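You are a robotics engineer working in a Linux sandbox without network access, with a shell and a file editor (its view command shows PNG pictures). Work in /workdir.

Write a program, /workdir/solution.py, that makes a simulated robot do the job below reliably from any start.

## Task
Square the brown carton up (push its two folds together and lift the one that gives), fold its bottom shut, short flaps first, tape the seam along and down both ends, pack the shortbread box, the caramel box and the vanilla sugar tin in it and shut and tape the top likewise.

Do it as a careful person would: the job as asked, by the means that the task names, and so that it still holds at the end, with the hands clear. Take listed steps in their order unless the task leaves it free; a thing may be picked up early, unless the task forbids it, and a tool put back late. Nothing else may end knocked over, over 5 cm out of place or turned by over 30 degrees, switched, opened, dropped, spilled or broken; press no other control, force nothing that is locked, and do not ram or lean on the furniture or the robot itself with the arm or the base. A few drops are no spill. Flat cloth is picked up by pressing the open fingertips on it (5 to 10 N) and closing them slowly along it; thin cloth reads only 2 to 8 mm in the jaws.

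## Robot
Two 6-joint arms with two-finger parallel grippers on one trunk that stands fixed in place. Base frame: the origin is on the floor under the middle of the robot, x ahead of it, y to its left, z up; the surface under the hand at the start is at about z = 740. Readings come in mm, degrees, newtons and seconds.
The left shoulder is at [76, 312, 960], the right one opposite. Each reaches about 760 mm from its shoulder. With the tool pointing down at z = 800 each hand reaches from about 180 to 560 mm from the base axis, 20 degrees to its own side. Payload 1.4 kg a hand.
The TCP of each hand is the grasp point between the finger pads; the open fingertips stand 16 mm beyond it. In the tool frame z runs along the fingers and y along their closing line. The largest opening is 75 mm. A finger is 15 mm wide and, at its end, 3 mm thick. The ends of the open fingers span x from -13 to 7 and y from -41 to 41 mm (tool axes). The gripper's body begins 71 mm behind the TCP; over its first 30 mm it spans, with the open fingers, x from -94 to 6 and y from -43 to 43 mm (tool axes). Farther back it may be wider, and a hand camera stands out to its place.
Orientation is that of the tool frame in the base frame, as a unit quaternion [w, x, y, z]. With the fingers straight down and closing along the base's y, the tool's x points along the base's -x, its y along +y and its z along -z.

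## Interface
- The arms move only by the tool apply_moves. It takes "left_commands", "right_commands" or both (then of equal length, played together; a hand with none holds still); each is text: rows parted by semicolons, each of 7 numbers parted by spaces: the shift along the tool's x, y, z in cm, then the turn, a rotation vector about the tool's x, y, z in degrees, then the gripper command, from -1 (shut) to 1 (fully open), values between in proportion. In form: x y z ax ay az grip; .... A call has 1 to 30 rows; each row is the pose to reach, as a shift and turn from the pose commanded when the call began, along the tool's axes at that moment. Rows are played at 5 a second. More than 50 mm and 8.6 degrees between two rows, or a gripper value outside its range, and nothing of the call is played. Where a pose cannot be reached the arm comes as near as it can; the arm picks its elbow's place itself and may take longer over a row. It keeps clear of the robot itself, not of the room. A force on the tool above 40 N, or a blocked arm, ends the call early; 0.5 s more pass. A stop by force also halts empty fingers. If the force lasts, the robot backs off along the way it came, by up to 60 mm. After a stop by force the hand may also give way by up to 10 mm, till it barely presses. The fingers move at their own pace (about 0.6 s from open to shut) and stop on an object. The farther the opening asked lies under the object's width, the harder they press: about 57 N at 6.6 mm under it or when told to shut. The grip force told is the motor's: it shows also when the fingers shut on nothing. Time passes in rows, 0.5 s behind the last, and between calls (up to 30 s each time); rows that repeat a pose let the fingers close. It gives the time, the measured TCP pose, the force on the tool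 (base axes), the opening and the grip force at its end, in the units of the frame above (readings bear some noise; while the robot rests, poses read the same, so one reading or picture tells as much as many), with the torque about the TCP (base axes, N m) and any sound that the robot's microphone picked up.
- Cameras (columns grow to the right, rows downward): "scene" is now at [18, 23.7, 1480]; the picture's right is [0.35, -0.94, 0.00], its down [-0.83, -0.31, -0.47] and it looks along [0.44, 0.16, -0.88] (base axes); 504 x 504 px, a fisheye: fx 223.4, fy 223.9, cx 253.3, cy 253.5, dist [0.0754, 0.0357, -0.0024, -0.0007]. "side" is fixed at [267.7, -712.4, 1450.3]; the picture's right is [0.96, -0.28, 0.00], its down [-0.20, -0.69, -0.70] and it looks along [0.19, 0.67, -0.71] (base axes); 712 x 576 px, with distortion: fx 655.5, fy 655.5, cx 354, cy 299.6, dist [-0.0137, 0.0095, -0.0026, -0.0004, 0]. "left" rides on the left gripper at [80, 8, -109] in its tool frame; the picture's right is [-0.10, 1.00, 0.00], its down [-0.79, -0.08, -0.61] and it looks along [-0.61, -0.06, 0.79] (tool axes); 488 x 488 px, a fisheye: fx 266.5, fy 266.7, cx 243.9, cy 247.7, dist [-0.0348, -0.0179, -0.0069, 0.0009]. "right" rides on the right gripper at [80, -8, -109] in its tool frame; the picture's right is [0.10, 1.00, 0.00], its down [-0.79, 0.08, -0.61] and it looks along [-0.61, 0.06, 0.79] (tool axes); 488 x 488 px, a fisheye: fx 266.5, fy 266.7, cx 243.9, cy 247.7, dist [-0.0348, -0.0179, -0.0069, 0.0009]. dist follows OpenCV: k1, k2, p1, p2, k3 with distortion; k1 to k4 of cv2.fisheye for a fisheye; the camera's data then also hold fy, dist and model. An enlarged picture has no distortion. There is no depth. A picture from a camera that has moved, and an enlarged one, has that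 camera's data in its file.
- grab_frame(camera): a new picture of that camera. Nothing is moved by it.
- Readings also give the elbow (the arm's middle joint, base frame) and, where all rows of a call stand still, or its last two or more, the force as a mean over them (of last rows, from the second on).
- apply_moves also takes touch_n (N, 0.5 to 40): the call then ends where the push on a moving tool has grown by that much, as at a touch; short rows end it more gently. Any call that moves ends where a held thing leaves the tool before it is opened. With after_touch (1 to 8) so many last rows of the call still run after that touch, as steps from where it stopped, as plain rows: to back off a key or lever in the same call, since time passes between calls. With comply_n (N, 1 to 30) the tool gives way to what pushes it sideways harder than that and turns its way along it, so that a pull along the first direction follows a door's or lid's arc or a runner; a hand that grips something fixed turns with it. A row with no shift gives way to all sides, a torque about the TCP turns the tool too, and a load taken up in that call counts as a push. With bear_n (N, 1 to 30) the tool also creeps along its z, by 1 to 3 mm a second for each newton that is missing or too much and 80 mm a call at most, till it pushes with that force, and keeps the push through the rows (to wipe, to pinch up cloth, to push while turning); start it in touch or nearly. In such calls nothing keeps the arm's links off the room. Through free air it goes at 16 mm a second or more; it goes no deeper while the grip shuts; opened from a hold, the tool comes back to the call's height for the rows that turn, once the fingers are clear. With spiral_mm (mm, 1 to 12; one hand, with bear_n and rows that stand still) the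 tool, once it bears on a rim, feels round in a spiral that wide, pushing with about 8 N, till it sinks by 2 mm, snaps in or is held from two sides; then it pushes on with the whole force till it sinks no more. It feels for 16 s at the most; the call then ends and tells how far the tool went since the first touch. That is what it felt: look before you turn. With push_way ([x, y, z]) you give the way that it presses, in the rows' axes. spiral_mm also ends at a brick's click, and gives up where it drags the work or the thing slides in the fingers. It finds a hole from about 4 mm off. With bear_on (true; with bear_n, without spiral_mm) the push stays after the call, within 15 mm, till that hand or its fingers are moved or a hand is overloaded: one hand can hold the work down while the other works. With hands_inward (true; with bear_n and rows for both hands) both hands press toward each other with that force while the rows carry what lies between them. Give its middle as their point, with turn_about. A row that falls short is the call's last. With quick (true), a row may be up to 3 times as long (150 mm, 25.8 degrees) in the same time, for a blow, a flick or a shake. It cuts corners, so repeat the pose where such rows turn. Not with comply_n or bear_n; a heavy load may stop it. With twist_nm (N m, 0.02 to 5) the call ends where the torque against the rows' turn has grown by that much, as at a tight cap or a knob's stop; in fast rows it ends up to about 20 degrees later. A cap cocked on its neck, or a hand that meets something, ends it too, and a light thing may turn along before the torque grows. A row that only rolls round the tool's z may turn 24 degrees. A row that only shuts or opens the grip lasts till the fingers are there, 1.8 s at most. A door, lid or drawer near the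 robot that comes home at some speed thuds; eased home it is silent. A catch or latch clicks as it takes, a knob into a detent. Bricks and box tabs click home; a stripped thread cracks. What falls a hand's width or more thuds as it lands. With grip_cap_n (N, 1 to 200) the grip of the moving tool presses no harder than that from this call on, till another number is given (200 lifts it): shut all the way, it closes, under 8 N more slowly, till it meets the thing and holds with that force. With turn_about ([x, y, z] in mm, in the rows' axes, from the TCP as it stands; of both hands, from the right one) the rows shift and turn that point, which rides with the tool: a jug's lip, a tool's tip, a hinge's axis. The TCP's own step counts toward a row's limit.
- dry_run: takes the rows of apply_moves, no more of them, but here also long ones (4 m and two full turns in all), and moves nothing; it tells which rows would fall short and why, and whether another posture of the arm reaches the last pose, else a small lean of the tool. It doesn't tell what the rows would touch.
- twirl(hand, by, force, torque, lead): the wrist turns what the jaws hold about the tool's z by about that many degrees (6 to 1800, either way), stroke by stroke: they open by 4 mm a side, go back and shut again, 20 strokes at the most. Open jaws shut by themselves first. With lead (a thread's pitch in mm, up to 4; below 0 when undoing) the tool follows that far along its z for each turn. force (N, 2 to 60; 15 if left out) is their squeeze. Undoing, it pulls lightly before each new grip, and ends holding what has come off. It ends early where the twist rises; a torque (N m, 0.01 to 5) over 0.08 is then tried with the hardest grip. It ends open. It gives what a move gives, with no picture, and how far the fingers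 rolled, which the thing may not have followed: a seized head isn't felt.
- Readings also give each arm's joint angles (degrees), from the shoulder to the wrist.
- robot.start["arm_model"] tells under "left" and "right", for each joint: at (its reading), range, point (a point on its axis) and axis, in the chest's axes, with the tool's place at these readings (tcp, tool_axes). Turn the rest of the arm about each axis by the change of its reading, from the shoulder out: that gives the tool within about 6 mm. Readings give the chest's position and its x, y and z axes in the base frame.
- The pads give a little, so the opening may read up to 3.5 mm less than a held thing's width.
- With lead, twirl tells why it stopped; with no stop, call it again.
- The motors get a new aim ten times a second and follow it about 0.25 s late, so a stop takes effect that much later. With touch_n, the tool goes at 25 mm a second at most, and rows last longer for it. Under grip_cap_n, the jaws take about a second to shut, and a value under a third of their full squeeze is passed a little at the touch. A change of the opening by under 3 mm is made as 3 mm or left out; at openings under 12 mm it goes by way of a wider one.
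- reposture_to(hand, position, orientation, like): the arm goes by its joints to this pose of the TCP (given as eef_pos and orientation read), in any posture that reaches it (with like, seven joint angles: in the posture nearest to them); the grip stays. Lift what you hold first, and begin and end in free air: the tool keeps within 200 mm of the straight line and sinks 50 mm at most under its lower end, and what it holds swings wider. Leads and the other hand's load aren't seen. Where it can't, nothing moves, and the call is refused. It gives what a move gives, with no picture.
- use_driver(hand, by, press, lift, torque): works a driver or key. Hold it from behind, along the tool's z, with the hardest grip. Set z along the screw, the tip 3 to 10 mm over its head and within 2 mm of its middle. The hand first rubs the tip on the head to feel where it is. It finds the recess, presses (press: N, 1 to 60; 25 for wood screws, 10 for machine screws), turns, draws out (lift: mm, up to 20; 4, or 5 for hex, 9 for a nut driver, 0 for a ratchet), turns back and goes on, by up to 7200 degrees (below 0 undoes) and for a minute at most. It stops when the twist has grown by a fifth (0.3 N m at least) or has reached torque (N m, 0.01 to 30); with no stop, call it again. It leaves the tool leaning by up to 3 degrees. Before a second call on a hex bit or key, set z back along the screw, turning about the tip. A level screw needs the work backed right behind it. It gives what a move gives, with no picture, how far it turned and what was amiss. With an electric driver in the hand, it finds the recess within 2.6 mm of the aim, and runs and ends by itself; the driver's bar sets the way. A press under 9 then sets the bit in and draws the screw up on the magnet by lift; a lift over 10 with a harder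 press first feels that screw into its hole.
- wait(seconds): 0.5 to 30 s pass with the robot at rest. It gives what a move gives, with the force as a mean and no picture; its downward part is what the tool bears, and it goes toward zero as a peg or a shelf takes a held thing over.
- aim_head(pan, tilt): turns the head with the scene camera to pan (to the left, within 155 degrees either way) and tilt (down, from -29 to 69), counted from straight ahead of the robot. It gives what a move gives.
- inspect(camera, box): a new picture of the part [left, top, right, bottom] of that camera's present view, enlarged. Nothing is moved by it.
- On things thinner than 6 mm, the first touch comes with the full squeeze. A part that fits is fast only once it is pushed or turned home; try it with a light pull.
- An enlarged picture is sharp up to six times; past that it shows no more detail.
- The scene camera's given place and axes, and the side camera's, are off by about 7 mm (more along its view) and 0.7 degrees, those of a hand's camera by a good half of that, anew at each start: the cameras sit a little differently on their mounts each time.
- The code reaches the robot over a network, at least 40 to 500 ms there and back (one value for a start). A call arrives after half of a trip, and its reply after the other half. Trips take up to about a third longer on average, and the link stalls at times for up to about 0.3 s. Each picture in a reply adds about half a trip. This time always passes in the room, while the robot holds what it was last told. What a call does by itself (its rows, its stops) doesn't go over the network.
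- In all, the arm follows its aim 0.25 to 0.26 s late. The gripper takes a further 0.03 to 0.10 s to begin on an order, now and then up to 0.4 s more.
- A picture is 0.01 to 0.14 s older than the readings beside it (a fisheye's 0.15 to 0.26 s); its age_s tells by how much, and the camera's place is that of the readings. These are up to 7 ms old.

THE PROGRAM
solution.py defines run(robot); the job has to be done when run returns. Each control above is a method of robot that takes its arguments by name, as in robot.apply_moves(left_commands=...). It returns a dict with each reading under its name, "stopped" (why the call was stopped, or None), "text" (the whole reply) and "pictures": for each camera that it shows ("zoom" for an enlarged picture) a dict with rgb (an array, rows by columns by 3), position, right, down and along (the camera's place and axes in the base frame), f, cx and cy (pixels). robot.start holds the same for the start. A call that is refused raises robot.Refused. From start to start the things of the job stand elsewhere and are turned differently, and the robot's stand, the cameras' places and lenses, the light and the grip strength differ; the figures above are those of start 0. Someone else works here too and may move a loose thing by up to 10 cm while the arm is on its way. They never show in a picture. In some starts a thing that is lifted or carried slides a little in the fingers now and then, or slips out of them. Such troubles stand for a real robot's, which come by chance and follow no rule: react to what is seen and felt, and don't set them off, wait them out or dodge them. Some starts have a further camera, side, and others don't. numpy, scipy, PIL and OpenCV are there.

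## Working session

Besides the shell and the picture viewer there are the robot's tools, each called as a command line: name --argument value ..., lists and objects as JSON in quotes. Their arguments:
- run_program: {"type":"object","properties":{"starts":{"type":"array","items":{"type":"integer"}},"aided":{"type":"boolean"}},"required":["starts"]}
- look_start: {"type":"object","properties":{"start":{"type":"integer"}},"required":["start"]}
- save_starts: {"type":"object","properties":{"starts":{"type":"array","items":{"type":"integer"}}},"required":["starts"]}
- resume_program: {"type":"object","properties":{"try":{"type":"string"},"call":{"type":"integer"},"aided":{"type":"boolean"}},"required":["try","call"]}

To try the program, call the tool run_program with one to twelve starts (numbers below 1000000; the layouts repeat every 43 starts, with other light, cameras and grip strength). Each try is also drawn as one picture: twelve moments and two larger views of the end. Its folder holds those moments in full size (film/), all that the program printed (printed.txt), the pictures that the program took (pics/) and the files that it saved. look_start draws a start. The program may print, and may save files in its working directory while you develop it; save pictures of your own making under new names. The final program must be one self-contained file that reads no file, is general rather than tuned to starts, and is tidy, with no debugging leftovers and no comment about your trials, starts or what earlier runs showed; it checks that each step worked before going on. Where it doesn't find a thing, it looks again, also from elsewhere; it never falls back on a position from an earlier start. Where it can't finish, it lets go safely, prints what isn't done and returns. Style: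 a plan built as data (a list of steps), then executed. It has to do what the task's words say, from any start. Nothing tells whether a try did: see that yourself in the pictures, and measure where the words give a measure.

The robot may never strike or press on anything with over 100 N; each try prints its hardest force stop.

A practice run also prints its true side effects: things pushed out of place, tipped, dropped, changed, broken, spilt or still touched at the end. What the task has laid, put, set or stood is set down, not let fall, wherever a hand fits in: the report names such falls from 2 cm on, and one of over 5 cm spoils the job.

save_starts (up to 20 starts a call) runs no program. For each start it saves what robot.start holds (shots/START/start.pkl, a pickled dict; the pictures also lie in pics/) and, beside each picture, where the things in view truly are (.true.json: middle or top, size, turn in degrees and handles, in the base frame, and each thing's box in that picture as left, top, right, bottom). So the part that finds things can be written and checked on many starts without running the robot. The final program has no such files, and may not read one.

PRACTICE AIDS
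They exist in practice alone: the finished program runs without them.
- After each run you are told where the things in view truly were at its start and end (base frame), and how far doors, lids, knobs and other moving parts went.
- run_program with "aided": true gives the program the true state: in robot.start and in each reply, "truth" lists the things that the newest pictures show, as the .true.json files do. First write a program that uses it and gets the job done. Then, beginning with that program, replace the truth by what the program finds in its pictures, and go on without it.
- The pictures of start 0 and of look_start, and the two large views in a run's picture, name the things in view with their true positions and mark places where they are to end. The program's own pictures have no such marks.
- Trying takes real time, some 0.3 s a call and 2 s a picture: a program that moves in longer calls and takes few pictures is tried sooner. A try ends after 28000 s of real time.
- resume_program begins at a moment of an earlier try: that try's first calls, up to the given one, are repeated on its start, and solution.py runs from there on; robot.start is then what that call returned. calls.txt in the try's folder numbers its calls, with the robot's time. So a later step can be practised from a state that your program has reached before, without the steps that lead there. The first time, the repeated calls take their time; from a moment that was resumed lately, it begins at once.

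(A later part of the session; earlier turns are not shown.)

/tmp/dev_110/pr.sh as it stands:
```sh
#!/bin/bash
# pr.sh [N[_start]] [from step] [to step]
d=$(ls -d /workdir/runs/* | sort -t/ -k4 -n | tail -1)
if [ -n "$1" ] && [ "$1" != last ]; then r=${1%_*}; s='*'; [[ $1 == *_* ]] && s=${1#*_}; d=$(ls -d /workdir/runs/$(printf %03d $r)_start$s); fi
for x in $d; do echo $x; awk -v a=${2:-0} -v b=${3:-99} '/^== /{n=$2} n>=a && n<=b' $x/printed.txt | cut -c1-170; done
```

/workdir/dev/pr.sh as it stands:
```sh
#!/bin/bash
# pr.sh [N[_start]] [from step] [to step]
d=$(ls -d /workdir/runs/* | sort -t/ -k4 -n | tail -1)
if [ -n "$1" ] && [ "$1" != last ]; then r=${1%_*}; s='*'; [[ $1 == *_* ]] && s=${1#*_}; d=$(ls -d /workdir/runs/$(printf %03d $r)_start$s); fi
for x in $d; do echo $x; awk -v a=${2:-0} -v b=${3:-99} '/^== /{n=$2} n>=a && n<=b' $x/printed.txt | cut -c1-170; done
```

```bash
cd /workdir/dev; ./pr.sh 111_13 | sed -n '/^== 21/,/^== 23/p' | cut -c1-190 | head -40; ./pr.sh 111_13 | sed -n '/^== 11 .*\[2\]/,/^== 12/p' | grep "roll " | cut -c1-100; sed -n 579,583p /workdir/runs/111_start13/calls.txt; ls /workdir/runs/111_start13/pics/*.png | tail -14 | xargs -n1 basename | tr '\n' ' '
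```

```text
== 21 fold the top's near long flap [0] call 575 t 1547 cpu 77
  plan taping ('11', (15, (50, 0), (180, 60, -55)))
  plan folding ('15', ('right', 0, 30, 22))
  plan folding ('15', ('right', 45, 15, 22))
  plan folding ('15', ('right', 0, 30, 22))
  see carton (483 -217 129) sc 0.44 sk90  err (1.2 1.7 -0.0)
   !stop 581 stopped (right hand): the force on the tool passed its limit at 40 N (
        L(202 561 982) F(0 0 0) R(483 -269 851) F(-0 0 4) <> c(544 -169 792) y-50 t90 bb=90 fb=90 lb=90 rb=90 bt=83 ft=-6 lt=89 rt=89 lw=90 
folded  R(483 -269 851) F(-0 0 4) <> c(544 -169 792) y-50 t90 bb=90 fb=90 lb=90 rb=90 bt=83 ft=-6 lt=89 rt=89 lw=90 
  see carton (487 -215 130) sc 0.30 sk90  err (0.2 3.6 0.0)
   rest (85, 42, 85, -2) 90
 <> c(545 -169 792) y-49 t90 bb=90 fb=90 lb=90 rb=90 bt=44 ft=-6 lt=86 rt=87 lw=90 
  plan taping ('12', (15, (50, 0), (180, 60, -55)))
  plan folding ('15', ('right', 0, 30, 22))
  plan folding ('10', ('right', 45, 0, 22))
  plan folding ('15', ('right', 0, 30, 22))
  see carton (487 -215 130) sc 0.39 sk90  err (0.2 3.6 0.0)
folded  R(489 -269 856) F(0 0 3) <> c(545 -169 792) y-49 t90 bb=90 fb=90 lb=90 rb=90 bt=78 ft=-6 lt=89 rt=89 lw=90 
  see carton (487 -215 131) sc 0.29 sk90  err (0.3 3.6 0.1)
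   rest (85, 42, 85, -2) 90
 <> c(545 -168 792) y-49 t90 bb=90 fb=90 lb=90 rb=90 bt=44 ft=-6 lt=86 rt=87 lw=90 
TROUBLE the flap does not stay down @ ['fold']
 <> c(545 -168 792) y-49 t90 bb=90 fb=90 lb=90 rb=90 bt=44 ft=-6 lt=86 rt=87 lw=90 
  see carton (487 -215 131) sc 0.37 sk90  err (0.3 3.6 0.1)
== 21 fold the top's near long flap [1] call 600 t 1633 cpu 80
  plan taping ('12', (15, (50, 0), (180, 60, -55)))
  plan folding ('15', ('right', 0, 30, 22))
  plan folding ('10', ('right', 45, 0, 22))
  plan folding ('15', ('right', 0, 30, 22))
  see carton (490 -219 131) sc 0.38 sk90  err (3.0 0.1 0.1)
folded  R(483 -272 855) F(-0 -1 4) <> c(545 -168 792) y-49 t90 bb=90 fb=90 lb=90 rb=90 bt=77 ft=-6 lt=89 rt=89 lw=90 
   ! 608 right hand out of reach, approached as far as the arm can: row 6 (row 6: joint 4 at its end (1 is at the shoulder); short by 8.0 m
  see carton (489 -214 131) sc 0.34 (retry 0.28) sk90  err (1.1 4.1 0.3)
   rest (85, 40, 85, -2) 90
 <> c(546 -168 792) y-49 t90 bb=90 fb=90 lb=90 rb=90 bt=44 ft=-6 lt=86 rt=87 lw=90 
  plan taping ('12', (15, (50, 0), (180, 60, -55)))
  plan folding ('15', ('right', 0, 30, 22))
  plan folding ('10', ('right', 45, 0, 22))
  plan folding ('15', ('right', 0, 30, 22))
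  see carton (491 -218 131) sc 0.34 sk90  err (3.3 0.0 0.3)
   roll (-123, -5, 105, 5, 0) rr roller(-123 4 -11) slant 106 F(-6 -1 -5)
   roll (-55, 16, 80, 1, 7) rrr roller(-51 0 16) slant 81 F(-2 -0 4)
   roll (95, 16, 38, 1, 7) rrrrrrrr roller(94 -0 15) slant 38 F(-1 -1 2)
   roll (123, 6, 38, 0, 2)  roller(125 1 -1) slant 39 F(-0 0 -3)
   roll (123, -8, 38, -7, 0) r roller(117 3 -6) slant 37 F(6 -2 -3)
   roll (123, -58, 38, -7, 1) r roller(107 11 -57) slant 35 F(6 1 -3)
   roll (123, -58, 57, -5, 0) s roller(111 2 -53) slant 54 F(6 -2 -3)
   roll (160, 40, 55, 0, 0)  roller(158 -2 40) slant 54 F(-1 0 -6)
== 12 roll it on to its side [0] call 297 t 821 cpu 38
579 1555.5 s apply_moves
580 1561.3 s apply_moves
581 1564.9 s wait
582 1569.3 s apply_moves
583 1572.6 s apply_moves
702_right.png 710_zoom.png 714_zoom.png 720_right.png 727_right.png 733_right.png 745_right.png 751_zoom.png 754_right.png 756_zoom.png 757_zoom.png 760_right.png 767_right.png 773_zoom.png 
```

```bash
cd /workdir/dev; ls -la; wc -l *.py; cat e.py; cat mk.sh; cat final.py
```

```text
total 256
drwxr-xr-x 4 agent agent  4096 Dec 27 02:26 .
drwxr-xr-x 8 agent agent  4096 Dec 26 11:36 ..
-rw-r--r-- 1 agent agent 11865 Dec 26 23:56 base.py
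-rw-r--r-- 1 agent agent 12127 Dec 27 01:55 bench.py
drwxr-xr-x 2 agent agent  4096 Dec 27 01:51 cache
-rw-r--r-- 1 agent agent  9174 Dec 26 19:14 calib.py
-rw-r--r-- 1 agent agent  7034 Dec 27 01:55 dbg.py
-rw-r--r-- 1 agent agent    64 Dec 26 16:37 dbg0.py
-rw-r--r-- 1 agent agent   594 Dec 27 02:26 e.py
-rw-r--r-- 1 agent agent   353 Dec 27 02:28 ed.py
-rw-r--r-- 1 agent agent  4526 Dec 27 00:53 fake.py
-rw-r--r-- 1 agent agent   749 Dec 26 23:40 final.py
-rw-r--r-- 1 agent agent   915 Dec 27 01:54 forms2.py
-rw-r--r-- 1 agent agent  1202 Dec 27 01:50 forms_data.py
-rw-r--r-- 1 agent agent 28786 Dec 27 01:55 job.py
-rw-r--r-- 1 agent agent  1314 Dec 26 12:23 lay.py
-rw-r--r-- 1 agent agent  2391 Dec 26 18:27 lib.py
-rw-r--r-- 1 agent agent  1373 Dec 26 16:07 lint.py
-rwxr-xr-x 1 agent agent   519 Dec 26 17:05 mk.sh
-rw-r--r-- 1 agent agent   787 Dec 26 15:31 mkworld.py
-rw-r--r-- 1 agent agent  1663 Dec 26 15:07 off.py
drwxr-xr-x 2 agent agent  4096 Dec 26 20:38 old
-rw-r--r-- 1 agent agent    61 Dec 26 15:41 parts.txt
-rw-r--r-- 1 agent agent 21121 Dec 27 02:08 plan.py
-rwxr-xr-x 1 agent agent   372 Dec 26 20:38 pr.sh
-rwxr-xr-x 1 agent agent   264 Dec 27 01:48 q.sh
-rw-r--r-- 1 agent agent 10045 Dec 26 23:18 rig.py
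-rw-r--r-- 1 agent agent  7318 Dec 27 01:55 see.py
-rwxr-xr-x 1 agent agent  1347 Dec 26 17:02 sheet.py
-rw-r--r-- 1 agent agent 17433 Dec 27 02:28 strokes.py
-rw-r--r-- 1 agent agent   343 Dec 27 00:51 sub.py
-rw-r--r-- 1 agent agent   418 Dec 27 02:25 t.py
-rw-r--r-- 1 agent agent  1167 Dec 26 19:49 t2.py
-rw-r--r-- 1 agent agent  1168 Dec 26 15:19 tcal.py
-rw-r--r-- 1 agent agent  3925 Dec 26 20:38 things.py
-rw-r--r-- 1 agent agent  1398 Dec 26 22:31 x_fold.py
-rw-r--r-- 1 agent agent   758 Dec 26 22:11 x_sq.py
   316 base.py
   237 bench.py
   179 calib.py
   128 dbg.py
     1 dbg0.py
    15 e.py
     4 ed.py
    81 fake.py
    24 final.py
    13 forms2.py
    21 forms_data.py
   618 job.py
    25 lay.py
    42 lib.py
    13 lint.py
    11 mkworld.py
    28 off.py
   358 plan.py
   221 rig.py
   144 see.py
    22 sheet.py
   343 strokes.py
     4 sub.py
     7 t.py
    21 t2.py
    17 tcal.py
    78 things.py
    16 x_fold.py
    12 x_sq.py
  2999 total
def carry(self, strokes, *outcomes):
    rig, ((hand, keys),) = self.rig, strokes.items()
    rig.go(hand, *keys[1:3], step=10)
    rig.set_jaws(0, hand)
    rig.go(hand, keys[3], step=7, hold=3)
    self.bench.expect(*outcomes)
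    for k in keys[3:-1]:
        rig.go(hand, k, step=12); print('want',fm(poses_of([k])[0].p),fm(rig.pose(hand).gap(poses_of([k])[0])),end=' '); show(rig,'',[hand],True); cstate()
    rig.grip(hand, 30)
    rig.go(hand, keys[-1], step=12); cstate()
Job.carry=carry
def run(robot):
    global ATTEMPTS
    ATTEMPTS=1; Job.recover=lambda s:None
    drive(robot,4,5)
#!/bin/bash
# usage: mk.sh exp.py [run[_start] checkpoint] -> builds ../solution.py from the parts
cd /workdir/dev
cat base.py rig.py $(cat parts.txt 2>/dev/null) dbg.py > ../solution.py
if [ -n "$2" ]; then r=${2%_*}; s='*'; [[ $2 == *_* ]] && s=${2#*_}; d=$(ls -d /workdir/runs/$(printf %03d $r)_start$s); f=$(find $d -name ck_$3.txt | head -1); echo "RESUME = $(cat $f)" >> ../solution.py; echo "try $(basename $d) call $(grep -o "^{'calls':[0-9]*" $f | cut -d: -f2)"; fi
cat $1 >> ../solution.py && python3 lint.py


def carry_out(job, what, step, *arguments):
    """Does a step, and begins it anew after trouble. Tells whether it has worked out."""
    for job.attempt in range(ATTEMPTS):
        try:
            if job.attempt:
                job.recover()
            step(job, *arguments)
            return True
        except Exception as trouble:
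            print("Trying to %s: %s" % (what, trouble))
    return False


def run(robot):
    job = Job(robot)
    for number, step in enumerate(PLAN):
        if not carry_out(job, *step):
            for ending in ENDING:
                carry_out(job, *ending)
            print("Not done:", "; ".join(what for what, *_ in PLAN[number:]))
            return
    print("The carton is packed and taped.")
```

```bash
cd /workdir/dev; cat job.py
```

```text
# ---------------------------------------------------------------- the steps

class Job:
    """The steps of the job. Each can be begun anew after it went wrong, and checks its outcome."""

    def __init__(self, robot):
        self.rig = Rig(robot)
        self.bench = Bench(self.rig)
        self.planner = Planner(self.bench)
        self.held, self.gun_home, self.attempt = dict.fromkeys(HANDS), None, 0

    def calibrate(self):
        self.bench.calibrate()

    def survey(self):
        self.bench.survey()

    def approach(self, plan):
        """Takes hands to where their strokes on the carton begin, and anew if it has been moved meanwhile."""
        def go_there():
            for hand, keys in strokes.items():
                self.rig.travel(hand, poses_of(keys)[0])

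        for attempt in range(4):
            planned, strokes = self.bench.carton, plan(self.bench.carton)
            go_there()
            if np.all(np.array(planned.gap(self.bench.find_carton())) < (5, 3)):
                go_there()
                return strokes
        raise Trouble("the carton does not stay in its place")

    def hover(self, hand, pose, grip, look):
        """Takes a hand over a thing and looks from there, until the thing lies where the hand expects it."""
        for attempt in range(4):
            self.rig.travel(hand, reaching(pose * grip)[0])
            expected, pose = pose, look()
            if np.all(np.array(expected.gap(pose)) < (12, 8)):
                self.rig.travel(hand, reaching(pose * grip)[0])
                return pose
        raise Trouble("the thing does not stay in its place")

    def hold(self, hand, name=None, grip=None, balls=np.zeros((0, 4)), load=None):
        """Notes what a hand holds, if anything."""
        self.held[hand], self.rig.carried[hand], self.rig.load[hand] = name and (name, grip), balls, load

    # Squaring the carton up

    def make_room(self):
        """Slides the flat carton to where a finger fits beside each of its folds."""
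        rig, bench, planner = self.rig, self.bench, self.planner
        for attempt in range(3):
            flat = bench.carton
            goal = planner.flat_place(flat)
            if goal is flat:
                return
            how = planner.best(product((0, 30), (20, 10, 0)), lambda *how: planner.both(drag_strokes(flat, goal, *how)))[1]
            rig.move(self.approach(lambda flat: drag_strokes(flat, goal, *how)), step=6)
            bench.expect(bench.form._replace(pose=goal))
            bench.aside(*HANDS)
            bench.find_carton(30)

    def plant(self, hand, how):
        """Sets a fingertip on the table beside a fold; it is there when it stands lower than on the carton."""
        def touch(gap):
            rig.go(hand, rig.sent[hand].moved(max(0, TABLE + 25 - rig.tip(hand)[2]) * Z),
                   beside_fold(flat, hand, gap, 22, *how), step=12)
            rig.go(hand, Key(beside_fold(flat, hand, gap, -4, *how), -4 * Z), step=6, hold=1)
            return rig.tip(hand)[2]

        rig, flat = self.rig, self.bench.carton
        top = touch(-25)
        for gap in (8, 13, 4, 19, 0):
            level = touch(gap)
            print('   plant',hand,gap,'%.1f %.1f'%(top,level))
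            if level < top - 3.5:
                return rig.correct(hand, (TABLE - level) * Z)
        raise Trouble("no room for a finger beside the carton's %s fold" % hand)

    def squeeze(self):
        """Pushes the flat carton's folds together and lifts the one that gives."""
        def plan(flat):
            hows.append(self.planner.squeezing(flat)[1])
            return squeeze_strokes(flat, *hows[-1])

        def span():
            left, right = (flat.pose.local(rig.tip(hand)) for hand in HANDS)
            print('   sq',fm(left),fm(right),fm(rig.force('left')@flat.pose.R),fm(rig.force('right')@flat.pose.R),'%.0f'%np.linalg.norm(left-right),end=''); state('',('lw',))
            if left[1] - right[1] < 335 or left[2] > 8:
                raise Trouble("a finger has slipped off its fold")
            return np.linalg.norm(left - right)

        rig, bench, hows = self.rig, self.bench, []
        if bench.form.skew > 15:
            return
        rig.set_jaws(0, *HANDS)
        self.make_room()
        strokes = self.approach(plan)
        for hand in HANDS:
            self.plant(hand, hows[-1])
        flat, spans = bench.form, []
        bench.expect(*(flat._replace(skew=skew) for skew in (42, 2, 18, 24, 30, 36, 48, 54, 60)))
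        for stage, step in ((1, 3), (2, 8)):
            rig.move({hand: [keys[stage]] for hand, keys in strokes.items()}, step=step)
            spans.append(span())
        for push in (21, 25):
            for force, angle in ((14, 4), (push, 6), (18, 16), (8, 30)):
                keys = squeeze_keys(flat.pose, *hows[-1], force, angle)
                rig.move({hand: [aim_of(hand, key, SIDEWAYS_LEAD)] for hand, key in keys.items()}, step=8, hold=2)
                spans.append(span())
            if spans[-1] < spans[1] - 6:
                break
        else:
            rig.move({hand: keys[2:0:-1] for hand, keys in strokes.items()}, step=8)
            raise Trouble("the carton's folds do not give")
        rig.move({hand: keys[4:] for hand, keys in strokes.items()}, step=9)
        bench.aside(*HANDS)
        bench.find_carton()
        if bench.form.skew < 15:
            raise Trouble("the carton has stayed flat")

    def square(self):
        """Tips the leaning walls over until they stay upright."""
        def plan(tube):
            hows.append(self.planner.overturning(tube, bench.form.skew)[1])
            return overturn_strokes(tube, bench.form.skew, *hows[-1])[0]

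        rig, bench, hows = self.rig, self.bench, []
        for attempt in range(2):
            if bench.form.skew >= 82:
                return
            rig.set_jaws(0, *HANDS)
            strokes, leaning = self.approach(plan), bench.form
            _, away, over = overturn_strokes(leaning.pose, leaning.skew, *hows[-1])
            slid = leaning.pose.along(0, -hows[-1][0], 0)
            bench.expect(*(Form(slid, leaning.size, skew) for skew in (90, 30, 38, 46, 54, 62, *range(70, 112, 4))))
            rig.move(strokes, step=9)
            rig.go("left", away, away.pose.moved(130 * Z + 60 * Y))
            rig.go("right", *over[:2], step=7)
            rig.call("wait", seconds=15)
            rig.go("right", *over[2:], step=9)
            bench.aside(*HANDS)
            bench.find_carton(30)
        if not 74 <= bench.form.skew <= 106:
            raise Trouble("the carton is not square")

    # Turning and moving the carton

    def carry(self, strokes, *outcomes):
        """Pinches a flap, takes the carton along by it and lets go."""
        rig, ((hand, keys),) = self.rig, strokes.items()
        rig.go(hand, *keys[1:3], step=10)
        rig.set_jaws(0, hand)
        rig.go(hand, keys[3], step=7, hold=3)
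        if not 0.5 < rig.opening(hand) < 7:
            raise Trouble("the flap is not between the fingers")
        self.bench.expect(*outcomes)
        rig.go(hand, *keys[4:-1], step=12)
        rig.grip(hand, 30)
        rig.go(hand, keys[-1], step=12)

    def stand_up(self, height):
        """Raises the lying carton by its upper flap and stands it, with that end up, where it is needed."""
        def plan(lying):
            ease, (place, hand, grip, bend, sag) = planner.raising(lying, height, goal)
            if ease < -5:
                raise Trouble("the carton's flap is out of reach")
            places.append(place)
            rig.set_jaws(PINCH_OPENING, hand)
            return {hand: pinch_stroke(raising(lying, place, height, bend, sag), 3, grip)}

        rig, bench, planner, places = self.rig, self.bench, self.planner, []
        if not bench.form.flaps:
            goal = planner.sealing_place(TALL) if height == TALL else planner.packing_place(list(GOODS))
            strokes, lying = self.approach(plan), bench.form
            standing = Form(places[-1], height, lying.skew, (0, 0, 0, -8))
            self.carry(strokes, standing, lying)
            bench.expect(*(standing._replace(skew=skew) for skew in (range(74, 103, 4) if height == TALL else [90])), lying)
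            bench.aside(*strokes)
            bench.find_carton(35, 15)
        if not bench.form.flaps:
            raise Trouble("the carton has not stood up")
        for side in range(4):
            bench.measure_flap(side, range(-30, 16, 2))
        print('   flaps',bench.form.flaps,bench.form.skew)

    def tow(self, strokes, goal):
        """Presses on the carton and slides it; the soft arms are led on by as much as they lag."""
        rig, bench = self.rig, self.bench
        rig.move({hand: keys[1:3] for hand, keys in strokes.items()}, step=7)
        wanted = {hand: goal.at(bench.carton.local(rig.tip(hand))) for hand in strokes}
        bench.expect(*(bench.form._replace(pose=bench.carton.blend(goal, share)) for share in (1, 0.5, 0)))
        rig.move({hand: keys[3:] for hand, keys in strokes.items()}, step=7)
        for attempt in range(3):
            lags = {hand: (wanted[hand] - rig.tip(hand)) * (1, 1, 0) for hand in strokes}
            print('   tow lag',[fm(l) for l in lags.values()]); show(rig,'tow',list(strokes),True)
            if max(map(np.linalg.norm, lags.values())) < 5:
                break
            rig.move({hand: [rig.sent[hand].moved(np.clip(lag, -12, 12))] for hand, lag in lags.items()}, step=5)
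        ends = {hand: Pose(rig.pose(hand).p, keys[3].pose.R) for hand, keys in strokes.items()}
        rig.move({hand: [Key(end, -4 * Z), end.moved(35 * Z), end.moved(75 * Z)] for hand, end in ends.items()}, step=9)

    def slide(self, goal):
        """Slides the standing carton to a goal: by a long flap while one is upright, else by pressing on it."""
        def plan(carton):
            ease, opening, strokes = planner.pulling(carton, goal, upright) if upright else planner.towing(carton, goal, shut)
            if ease < -2:
                raise Trouble("the carton is out of reach")
            rig.set_jaws(opening, *strokes)
            return strokes

        rig, bench, planner = self.rig, self.bench, self.planner
        upright, shut = [side for side in (1, 3) if bench.form.flaps[side] < 20], is_shut(bench.form)
        strokes = self.approach(plan)
        if upright:
            self.carry(strokes, bench.form._replace(pose=goal), bench.form)
        else:
            self.tow(strokes, goal)
        bench.aside(*strokes)
        bench.find_carton(30, 15)

    def shift(self, ease, better):
        """Brings the standing carton to a better place, unless a step is easy enough where it is."""
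        bench = self.bench
        for attempt in range(3):
            if ease(bench.carton) >= 7:
                return
            goal = better()
            if np.all(np.array(goal.gap(bench.carton)) < (8, 2)):
                break
            self.slide(goal)
        if ease(bench.carton) < -2:
            raise Trouble("the carton is out of reach")

    def lay_down(self):
        """Clamps the carton's ends between the hands and rolls it over: its open end then faces the robot, or is up."""
        def plan(carton):
            path = rolling(ground(carton), place, follow)
            ease, hows = planner.clamping(path)
            if ease < 0:
                raise Trouble("the carton's ends are out of reach")
            return {hand: clamp_stroke(hand, path, *hows[hand]) for hand in HANDS}

        def ease_at(carton):
            return min(planner.clamping(rolling(ground(carton), ground(carton), 65)[:2])[0], max(0, 127 - carton.yaw))

        rig, bench, planner = self.rig, self.bench, self.planner
        if not is_shut(bench.form):
            return
        self.shift(ease_at, lambda: planner.rolling_place(bench.carton))
        place, follow = planner.rolling(ground(bench.carton), planner.packing_place(list(GOODS)))[1]
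        rig.set_jaws(0, *HANDS)
        strokes = self.approach(plan)
        upright = Form(flat_pose(*place.p[:2], TABLE + SHORT, place.yaw + 90), SHORT, 90, (0,) * 4)
        unrolled = bench.form._replace(pose=bench.carton.blend(upright.pose.moved((TALL - SHORT) * Z), 0.5))
        bench.expect(Form(place, TALL + CARD, 90), upright, unrolled)
        rig.move(strokes, step=8)
        bench.aside(*HANDS)
        bench.find_carton(50, 18)
        if is_shut(bench.form):
            raise Trouble("the carton has not rolled over")

    # Folding

    def fold(self, side):
        """Folds a flap in, and again if it springs back too far."""
        def plan(carton):
            hand, *how = planner.folding(carton, side)[1]
            rig.set_jaws(0, hand)
            return {hand: fold_stroke(carton, side, min(bench.form.flaps[side], 50), *how)}

        def ease(carton):
            return planner.sealing(carton, range(side, 4, 2)) if side % 2 else planner.folding(carton, side, 7)[0]

        rig, bench, planner = self.rig, self.bench, self.planner
        usual, most, seconds = ((62, 100, 0.5), (53, 68, 25))[side % 2]
        for attempt in range(2):
            if bench.form.flaps[side] >= 50:
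                return
            self.shift(ease, lambda: planner.sealing_place(bench.form.size))
            (hand, keys), = self.approach(plan).items()
            folded = with_flaps(bench.form, usual, side)
            bench.expect(folded, bench.form, with_flaps(folded, usual / 2, side))
            rig.go(hand, keys[1], step=7)
            rig.go(hand, keys[2], step=8)
            rig.go(hand, *keys[3:], step=6)
            rig.call("wait", seconds=seconds)
            show(rig,'folded',[hand],True)
            rig.go(hand, *poses_of(keys[7:3:-1]), keys[4].pose.moved(45 * Z), step=12)
            bench.expect(*(folded._replace(skew=skew) for skew in {folded.skew, (folded.skew + 90) / 2, 90}))
            bench.aside(hand)
            bench.find_carton()
            bench.measure_flap(side, range(-12, most, 2))
            print('   rest',bench.form.flaps,bench.form.skew); state()
        if bench.form.flaps[side] < 45:
            raise Trouble("the flap does not stay down")

    def crimp(self, side):
        """Pinches a folded short flap far in, so that it stays level: one that stands proud jams the long flaps."""
        def plan(carton):
            hand, *how = planner.crimping(carton, side)[1]
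            rig.set_jaws(75, hand)
            return {hand: crimp_stroke(carton, side, *how)}

        rig, bench, planner = self.rig, self.bench, self.planner
        self.shift(lambda carton: planner.crimping(carton, side)[0] + 3, lambda: planner.sealing_place(bench.form.size))
        (hand, keys), = self.approach(plan).items()
        bench.expect(with_flaps(bench.form, 87, side), bench.form)
        rig.go(hand, *keys[1:3], step=7)
        show(rig,'level',[hand],True)
        rig.set_jaws(56, hand)
        rig.go(hand, keys[3], step=6)
        show(rig,'deep',[hand],True)
        for share in (1.0, 0.58, 0.58):
            depth = -bench.carton.local(rig.tip(hand))[2]
            rig.grip(hand, np.clip(share * depth + 1, 13, 45), grip_cap_n=18)
            print('   d %.0f gf %.0f'%(depth,rig.now[hand+'_gripper_force']),end=''); show(rig,'',[hand],True)
        opening = rig.opening(hand)
        rig.call("wait", seconds=10)
        rig.grip(hand, 56, grip_cap_n=200)
        rig.go(hand, *poses_of(keys[2::-1]), step=12)
        bench.aside(hand)
        bench.find_carton()
        bench.measure_flap(side, range(40, 112, 3))
        print('   rest',bench.form.flaps,bench.form.skew); state()
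        if depth < 0.8 * opening or bench.form.flaps[side] < 72:
            raise Trouble("the flap does not stay level")

    # The tape gun

    def hold_gun(self, grip):
        self.hold("right", "gun", grip, gun_balls(grip)[0], (GUN_WEIGHT, grip.local(GUN_CENTRE)))

    def take_gun(self, grip):
        """Takes the gun by its handle and lifts it."""
        rig, bench = self.rig, self.bench
        rig.set_jaws(55, "right")
        gun = self.hover("right", bench.gun, grip, lambda: bench.find_gun(hand="right"))
        self.gun_home = self.gun_home or gun
        rig.go("right", *reaching(gun * grip), step=12, hold=1)
        if not 15 < rig.grip("right", 0, 5, grip_cap_n=200) < 30:
            raise Trouble("the tape gun's handle is not between the fingers")
        del bench.boxes["gun"]
        self.hold_gun(grip)
        rig.go("right", rig.sent["right"].moved(40 * Z), step=10)

    def measure_grip(self):
        """Sees how the gun sits in the hand by now."""
        if self.rig.opening("right") < 10:
            raise Trouble("the tape gun has slipped out")
        score, grip = true_grip(Edges(self.rig.glance("right")), self.rig.pose("right"), self.held["right"][1])
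        print('    grip %.2f moved %s'%(score,fm(grip.gap(self.held["right"][1]))))
        if score > 0.5:
            self.hold_gun(grip)
        return self.held["right"][1]

    def lay_gun(self, place):
        rig = self.rig
        rig.travel("right", (place * self.held["right"][1]).moved(45 * Z))
        pose = place * self.measure_grip()
        rig.go("right", pose.moved(25 * Z), pose.moved(6 * Z), step=6)
        self.hold("right")
        self.bench.note_gun(place)
        rig.go("right", pose, step=3, hold=1)
        rig.grip("right", 55)
        rig.go("right", reaching(pose)[0], step=12)

    def move_gun(self, place):
        self.take_gun(*self.planner.gun_moving(self.bench.gun, place)[1])
        self.lay_gun(place)
        self.bench.aside("right", wide=True)

    def return_gun(self):
        for attempt in range(3):
            if self.gun_home is None or np.all(np.array(self.bench.find_gun().gap(self.gun_home)) < (25, 15)):
                return
            self.move_gun(self.gun_home)
        raise Trouble("the tape gun is not back in its place")

    # Taping

    def roll(self, places, step=5):
        """Takes the gun's roller through some places. Tells how often tape was heard to come off the roll."""
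        self.rig.heard.clear()
        self.rig.go("right", *tape_stroke(self.bench.carton, self.held["right"][1], places), step=step)
        print('   roll',places[-1],''.join(w[0] for w in self.rig.heard),roller(self))
        return self.rig.heard.count("rip")

    def start_tape(self, lean):
        """Holds the long flaps down, and runs tape up the right end and on to them."""
        def plan(carton):
            ease, how = self.planner.taping(carton, 10, [lean])
            if ease < -3:
                raise Trouble("the carton is out of the gun's reach")
            hows.append(how)
            return {"right": tape_stroke(carton, self.held["right"][1], up_the_end(0)), "left": hold_stroke(carton, *how[1])}

        rig, bench, hows = self.rig, self.bench, []
        rig.set_jaws(70, "left")
        holding, unsealed = self.approach(plan)["left"], bench.form
        for key, opening in zip(holding[1:], (70, 64, 44, 24)):
            rig.set_jaws(opening, "left")
            rig.go("left", key, step=6)
        show(rig,'hold',['left']); state(); print('   at',fm(bench.carton.local(rig.tip("left"))))
        _, across, height = bench.carton.local(rig.tip("left"))
        if abs(across) > 9 or not -8 < height < 10:
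            raise Trouble("the left hand does not hold the long flaps down")
        self.measure_grip()
        if not any(self.roll(up_the_end(push)) for push in (5, 7, 9)):
            raise Trouble("the tape does not stick to the right end")
        self.roll(ON_TO_THE_TOP)
        bench.expect(with_flaps(unsealed, 90, 0, 1, 2, 3), unsealed)
        rig.go("left", holding[-1].pose, holding[-2].pose.moved(8 * Z), holding[0].pose.moved(75 * bench.carton.R[:, 0]), step=10)
        rig.set_jaws(PIN_OPENING, "left")
        bench.aside("left", wide=True)
        return pin_stroke(bench.carton, *hows[-1][2])

    def end_tape(self, pinning):
        """Runs the tape on along the seam, pins the carton, runs the tape down the left end and cuts it."""
        rig = self.rig
        self.measure_grip()
        self.roll(ALONG_THE_SEAM)
        rig.travel("left", pinning[0].pose)
        rig.go("left", *pinning[1:], step=7)
        self.measure_grip()
        self.roll(OVER_THE_EDGE)
        for push in (7, 9):
            self.roll(down_the_end(push)[:2])
            if self.roll(down_the_end(push)[2:]):
                break
        for slant in (57, 68):
            self.roll(cutting(slant))
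            if "snap" in rig.heard:
                break
        self.roll(OFF_THE_END, 12)
        rig.go("left", *pinning[1::-1], step=10)
        self.bench.aside("left", wide=True)

    def is_taped(self):
        """Whether the carton is shut, with tape on the seam and down both ends."""
        rig, bench = self.rig, self.bench
        if not is_shut(bench.form) or not all(bench.shows_tape(bench.edges.view, places) for places in (SEAM, LEFT_END)):
            return False
        rig.travel("right", self.planner.viewing(bench.carton))
        view = rig.glance("right")
        bench.aside("right", wide=True)
        side(rig,bench.carton.at(-100,0,-40),200)
        return bench.shows_tape(view, RIGHT_END) or True

    def tape(self):
        bench, planner = self.bench, self.planner
        if self.attempt and self.is_taped():
            return
        for long_side in (1, 3):
            self.fold(long_side)
        self.shift(lambda carton: planner.taping(carton, 10)[0], lambda: planner.sealing_place(bench.form.size))
        lean = planner.taping(bench.carton, 10)[1][0]
        for enough in (10, ENOUGH):
            if planner.handling([bench.find_gun()], gun_grip(lean)) >= enough:
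                break
            self.move_gun(*planner.parking(bench.gun, gun_grip(lean))[1])
        self.take_gun(gun_grip(lean))
        self.end_tape(self.start_tape(lean))
        self.lay_gun(bench.gun)
        bench.aside("right", wide=True)
        bench.find_carton(30, 15)
        if not self.is_taped():
            raise Trouble("the tape does not run along the seam and down both ends")

    # Packing

    def pick(self, hand, name, how):
        """Takes one of the goods and lifts it."""
        rig, bench = self.rig, self.bench
        pose, half = bench.boxes[name]
        grip, seated = (goods_grip(2 * half, PACKING[name][0], *how[:n]) for n in (4, 2))
        rig.set_jaws(75, hand)
        pose = self.hover(hand, pose, grip, lambda: bench.refind_goods(name, hand))
        rig.go(hand, *reaching(pose * grip), step=10, hold=1)
        rig.grip(hand, 0, 7, grip_cap_n=GOODS_SQUEEZE)
        self.hold(hand, name, seated, goods_balls(2 * half, seated), (GOODS_WEIGHT, seated.local((0, 0, 0))))
        bench.boxes[name] = Pose(), half
        rig.go(hand, rig.sent[hand].moved(35 * Z), step=8)
        show(rig,'picked',[hand])
        if not -6 < rig.opening(hand) - 2 * half[1] < 5:
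            raise Trouble("the %s is not between the fingers" % name)

    def release(self, hand, keys):
        """Sets down what a hand holds by the last keys of a stroke, and opens the fingers just enough."""
        rig = self.rig
        rig.go(hand, *keys[:-1], step=7)
        rig.load[hand] = None
        rig.go(hand, keys[-1], step=3, hold=1)
        show(rig,'down',[hand])
        self.hold(hand)
        rig.grip(hand, rig.opening(hand) + 12, grip_cap_n=200)

    def set_down(self, hand, place, grip):
        name, pose = self.held[hand][0], place * grip
        self.rig.travel(hand, pose.moved(45 * Z))
        self.release(hand, [pose.moved(8 * Z), pose, Key(pose, -3 * Z)])
        self.bench.boxes[name] = place, self.bench.boxes[name][1]
        self.rig.set_jaws(75, hand)
        self.rig.go(hand, reaching(pose)[0], step=12)

    def relay(self, name):
        """The left hand brings one of the goods within the right one's reach."""
        bench, planner = self.bench, self.planner
        place, half = bench.boxes[name]
        ease, how = planner.picking("left", name, place)
        further, spot = planner.relaying(name, how[1])
        print('   picking %.0f'%ease,how)
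        if min(ease, further) < 0:
            raise Trouble("the %s is out of reach" % name)
        self.pick("left", name, how)
        self.set_down("left", spot[0], goods_grip(2 * half, PACKING[name][0], spot[1], how[1]))
        bench.aside("left", wide=True)

    def pack(self, name):
        def plan(carton):
            ease, keys = planner.packing(carton, name)
            if ease < -2:
                raise Trouble("the carton is out of reach")
            return {"right": keys}

        rig, bench, planner = self.rig, self.bench, self.planner
        if name in bench.fallen:
            self.approach(plan)
            if bench.in_carton(name):
                return bench.aside("right")
            bench.aside("right", wide=True)
        bench.find_goods(name)
        self.shift(lambda carton: planner.filling(carton, [name]) + 3, lambda: planner.packing_place([name]))
        for attempt in range(2):
            if planner.picking("right", name, bench.boxes[name][0])[0] < 5:
                self.relay(name)
        self.pick("right", name, planner.picking("right", name, bench.boxes[name][0])[1])
        keys = self.approach(plan)["right"]
        rig.go("right", *keys[1:3], step=10)
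        self.release("right", keys[3:])
        rig.go("right", *keys[-3::-1], step=10)
        if not bench.in_carton(name):
            bench.fallen.add(name)
            raise Trouble("the %s is not seen in the carton" % name)
        bench.aside("right")
        bench.find_carton()

    # After a step went wrong

    def back_off(self, hand):
        """Takes the force off a hand, lets go of a flap, and draws the hand back and up out of the carton's way."""
        rig, bench = self.rig, self.bench
        if self.held[hand] and rig.grip(hand, 0, 7) < 10:
            name = self.held[hand][0]
            bench.fallen.add(name)
            if name in GOODS:
                bench.boxes[name] = flat_pose(*rig.tip(hand)[:2], TABLE, 0), bench.boxes[name][1]
            self.hold(hand)
        rig.play({hand: [rig.sent[hand].blend(rig.pose(hand), k / 8) for k in range(1, 9)]})
        if not self.held[hand]:
            rig.grip(hand, rig.opening(hand) + 12, grip_cap_n=200)
        for shift in (-30 * rig.sent[hand].R[:, 2], *[40 * Z] * 5):
            if clearance(rig.arm(hand), bench.boxes.values())[0] > 20 or margin(hand, rig.sent[hand].moved(shift)) < 0:
                break
            rig.go(hand, rig.sent[hand].moved(shift), step=10)

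    def put_away(self, hand):
        """Lays down whatever a hand still holds."""
        name, grip = self.held[hand]
        if name == "gun":
            return self.lay_gun(self.bench.gun)
        ease, (place,) = self.planner.best(zip(self.planner.free_spots(name)), lambda place: self.planner.ease(
            hand, reaching(place * grip), 75, ignore=[name]), 5)
        self.set_down(hand, place, grip)

    def recover(self):
        """Frees the hands, takes them away, and looks at the carton and the gun anew."""
        for hand in HANDS:
            self.back_off(hand)
        for hand in HANDS:
            if self.held[hand]:
                self.put_away(hand)
            self.bench.aside(hand, wide=True)
        if "low" not in self.bench.boxes:
            self.bench.find_carton(60, 25)
            if "gun" not in self.bench.boxes:
                self.bench.find_gun(self.rig.look())

    def finish(self):
        self.bench.aside(*HANDS, wide=True)


# ---------------------------------------------------------------- the plan

def closing(end):
    return [("fold the %s's left short flap" % end, Job.fold, 0),
            ("fold the %s's right short flap" % end, Job.fold, 2),
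            ("pinch the %s's left short flap level" % end, Job.crimp, 0),
            ("pinch the %s's right short flap level" % end, Job.crimp, 2),
            ("fold the %s's near long flap" % end, Job.fold, 1),
            ("fold the %s's far long flap" % end, Job.fold, 3),
            ("tape the %s along and down both ends" % end, Job.tape)]


PLAN = [("calibrate the arms and cameras", Job.calibrate),
        ("find the things", Job.survey),
        ("push the carton's folds together", Job.squeeze),
        ("square the carton up", Job.square),
        ("stand it bottom up", Job.stand_up, TALL),
        *closing("bottom"),
        ("roll it on to its side", Job.lay_down),
        ("stand it on its bottom", Job.stand_up, SHORT),
        *[("pack the %s" % name, Job.pack, name) for name in GOODS],
        *closing("top"),
        ("put the tape gun back", Job.return_gun),
        ("take the hands clear", Job.finish)]
ATTEMPTS = 5
```

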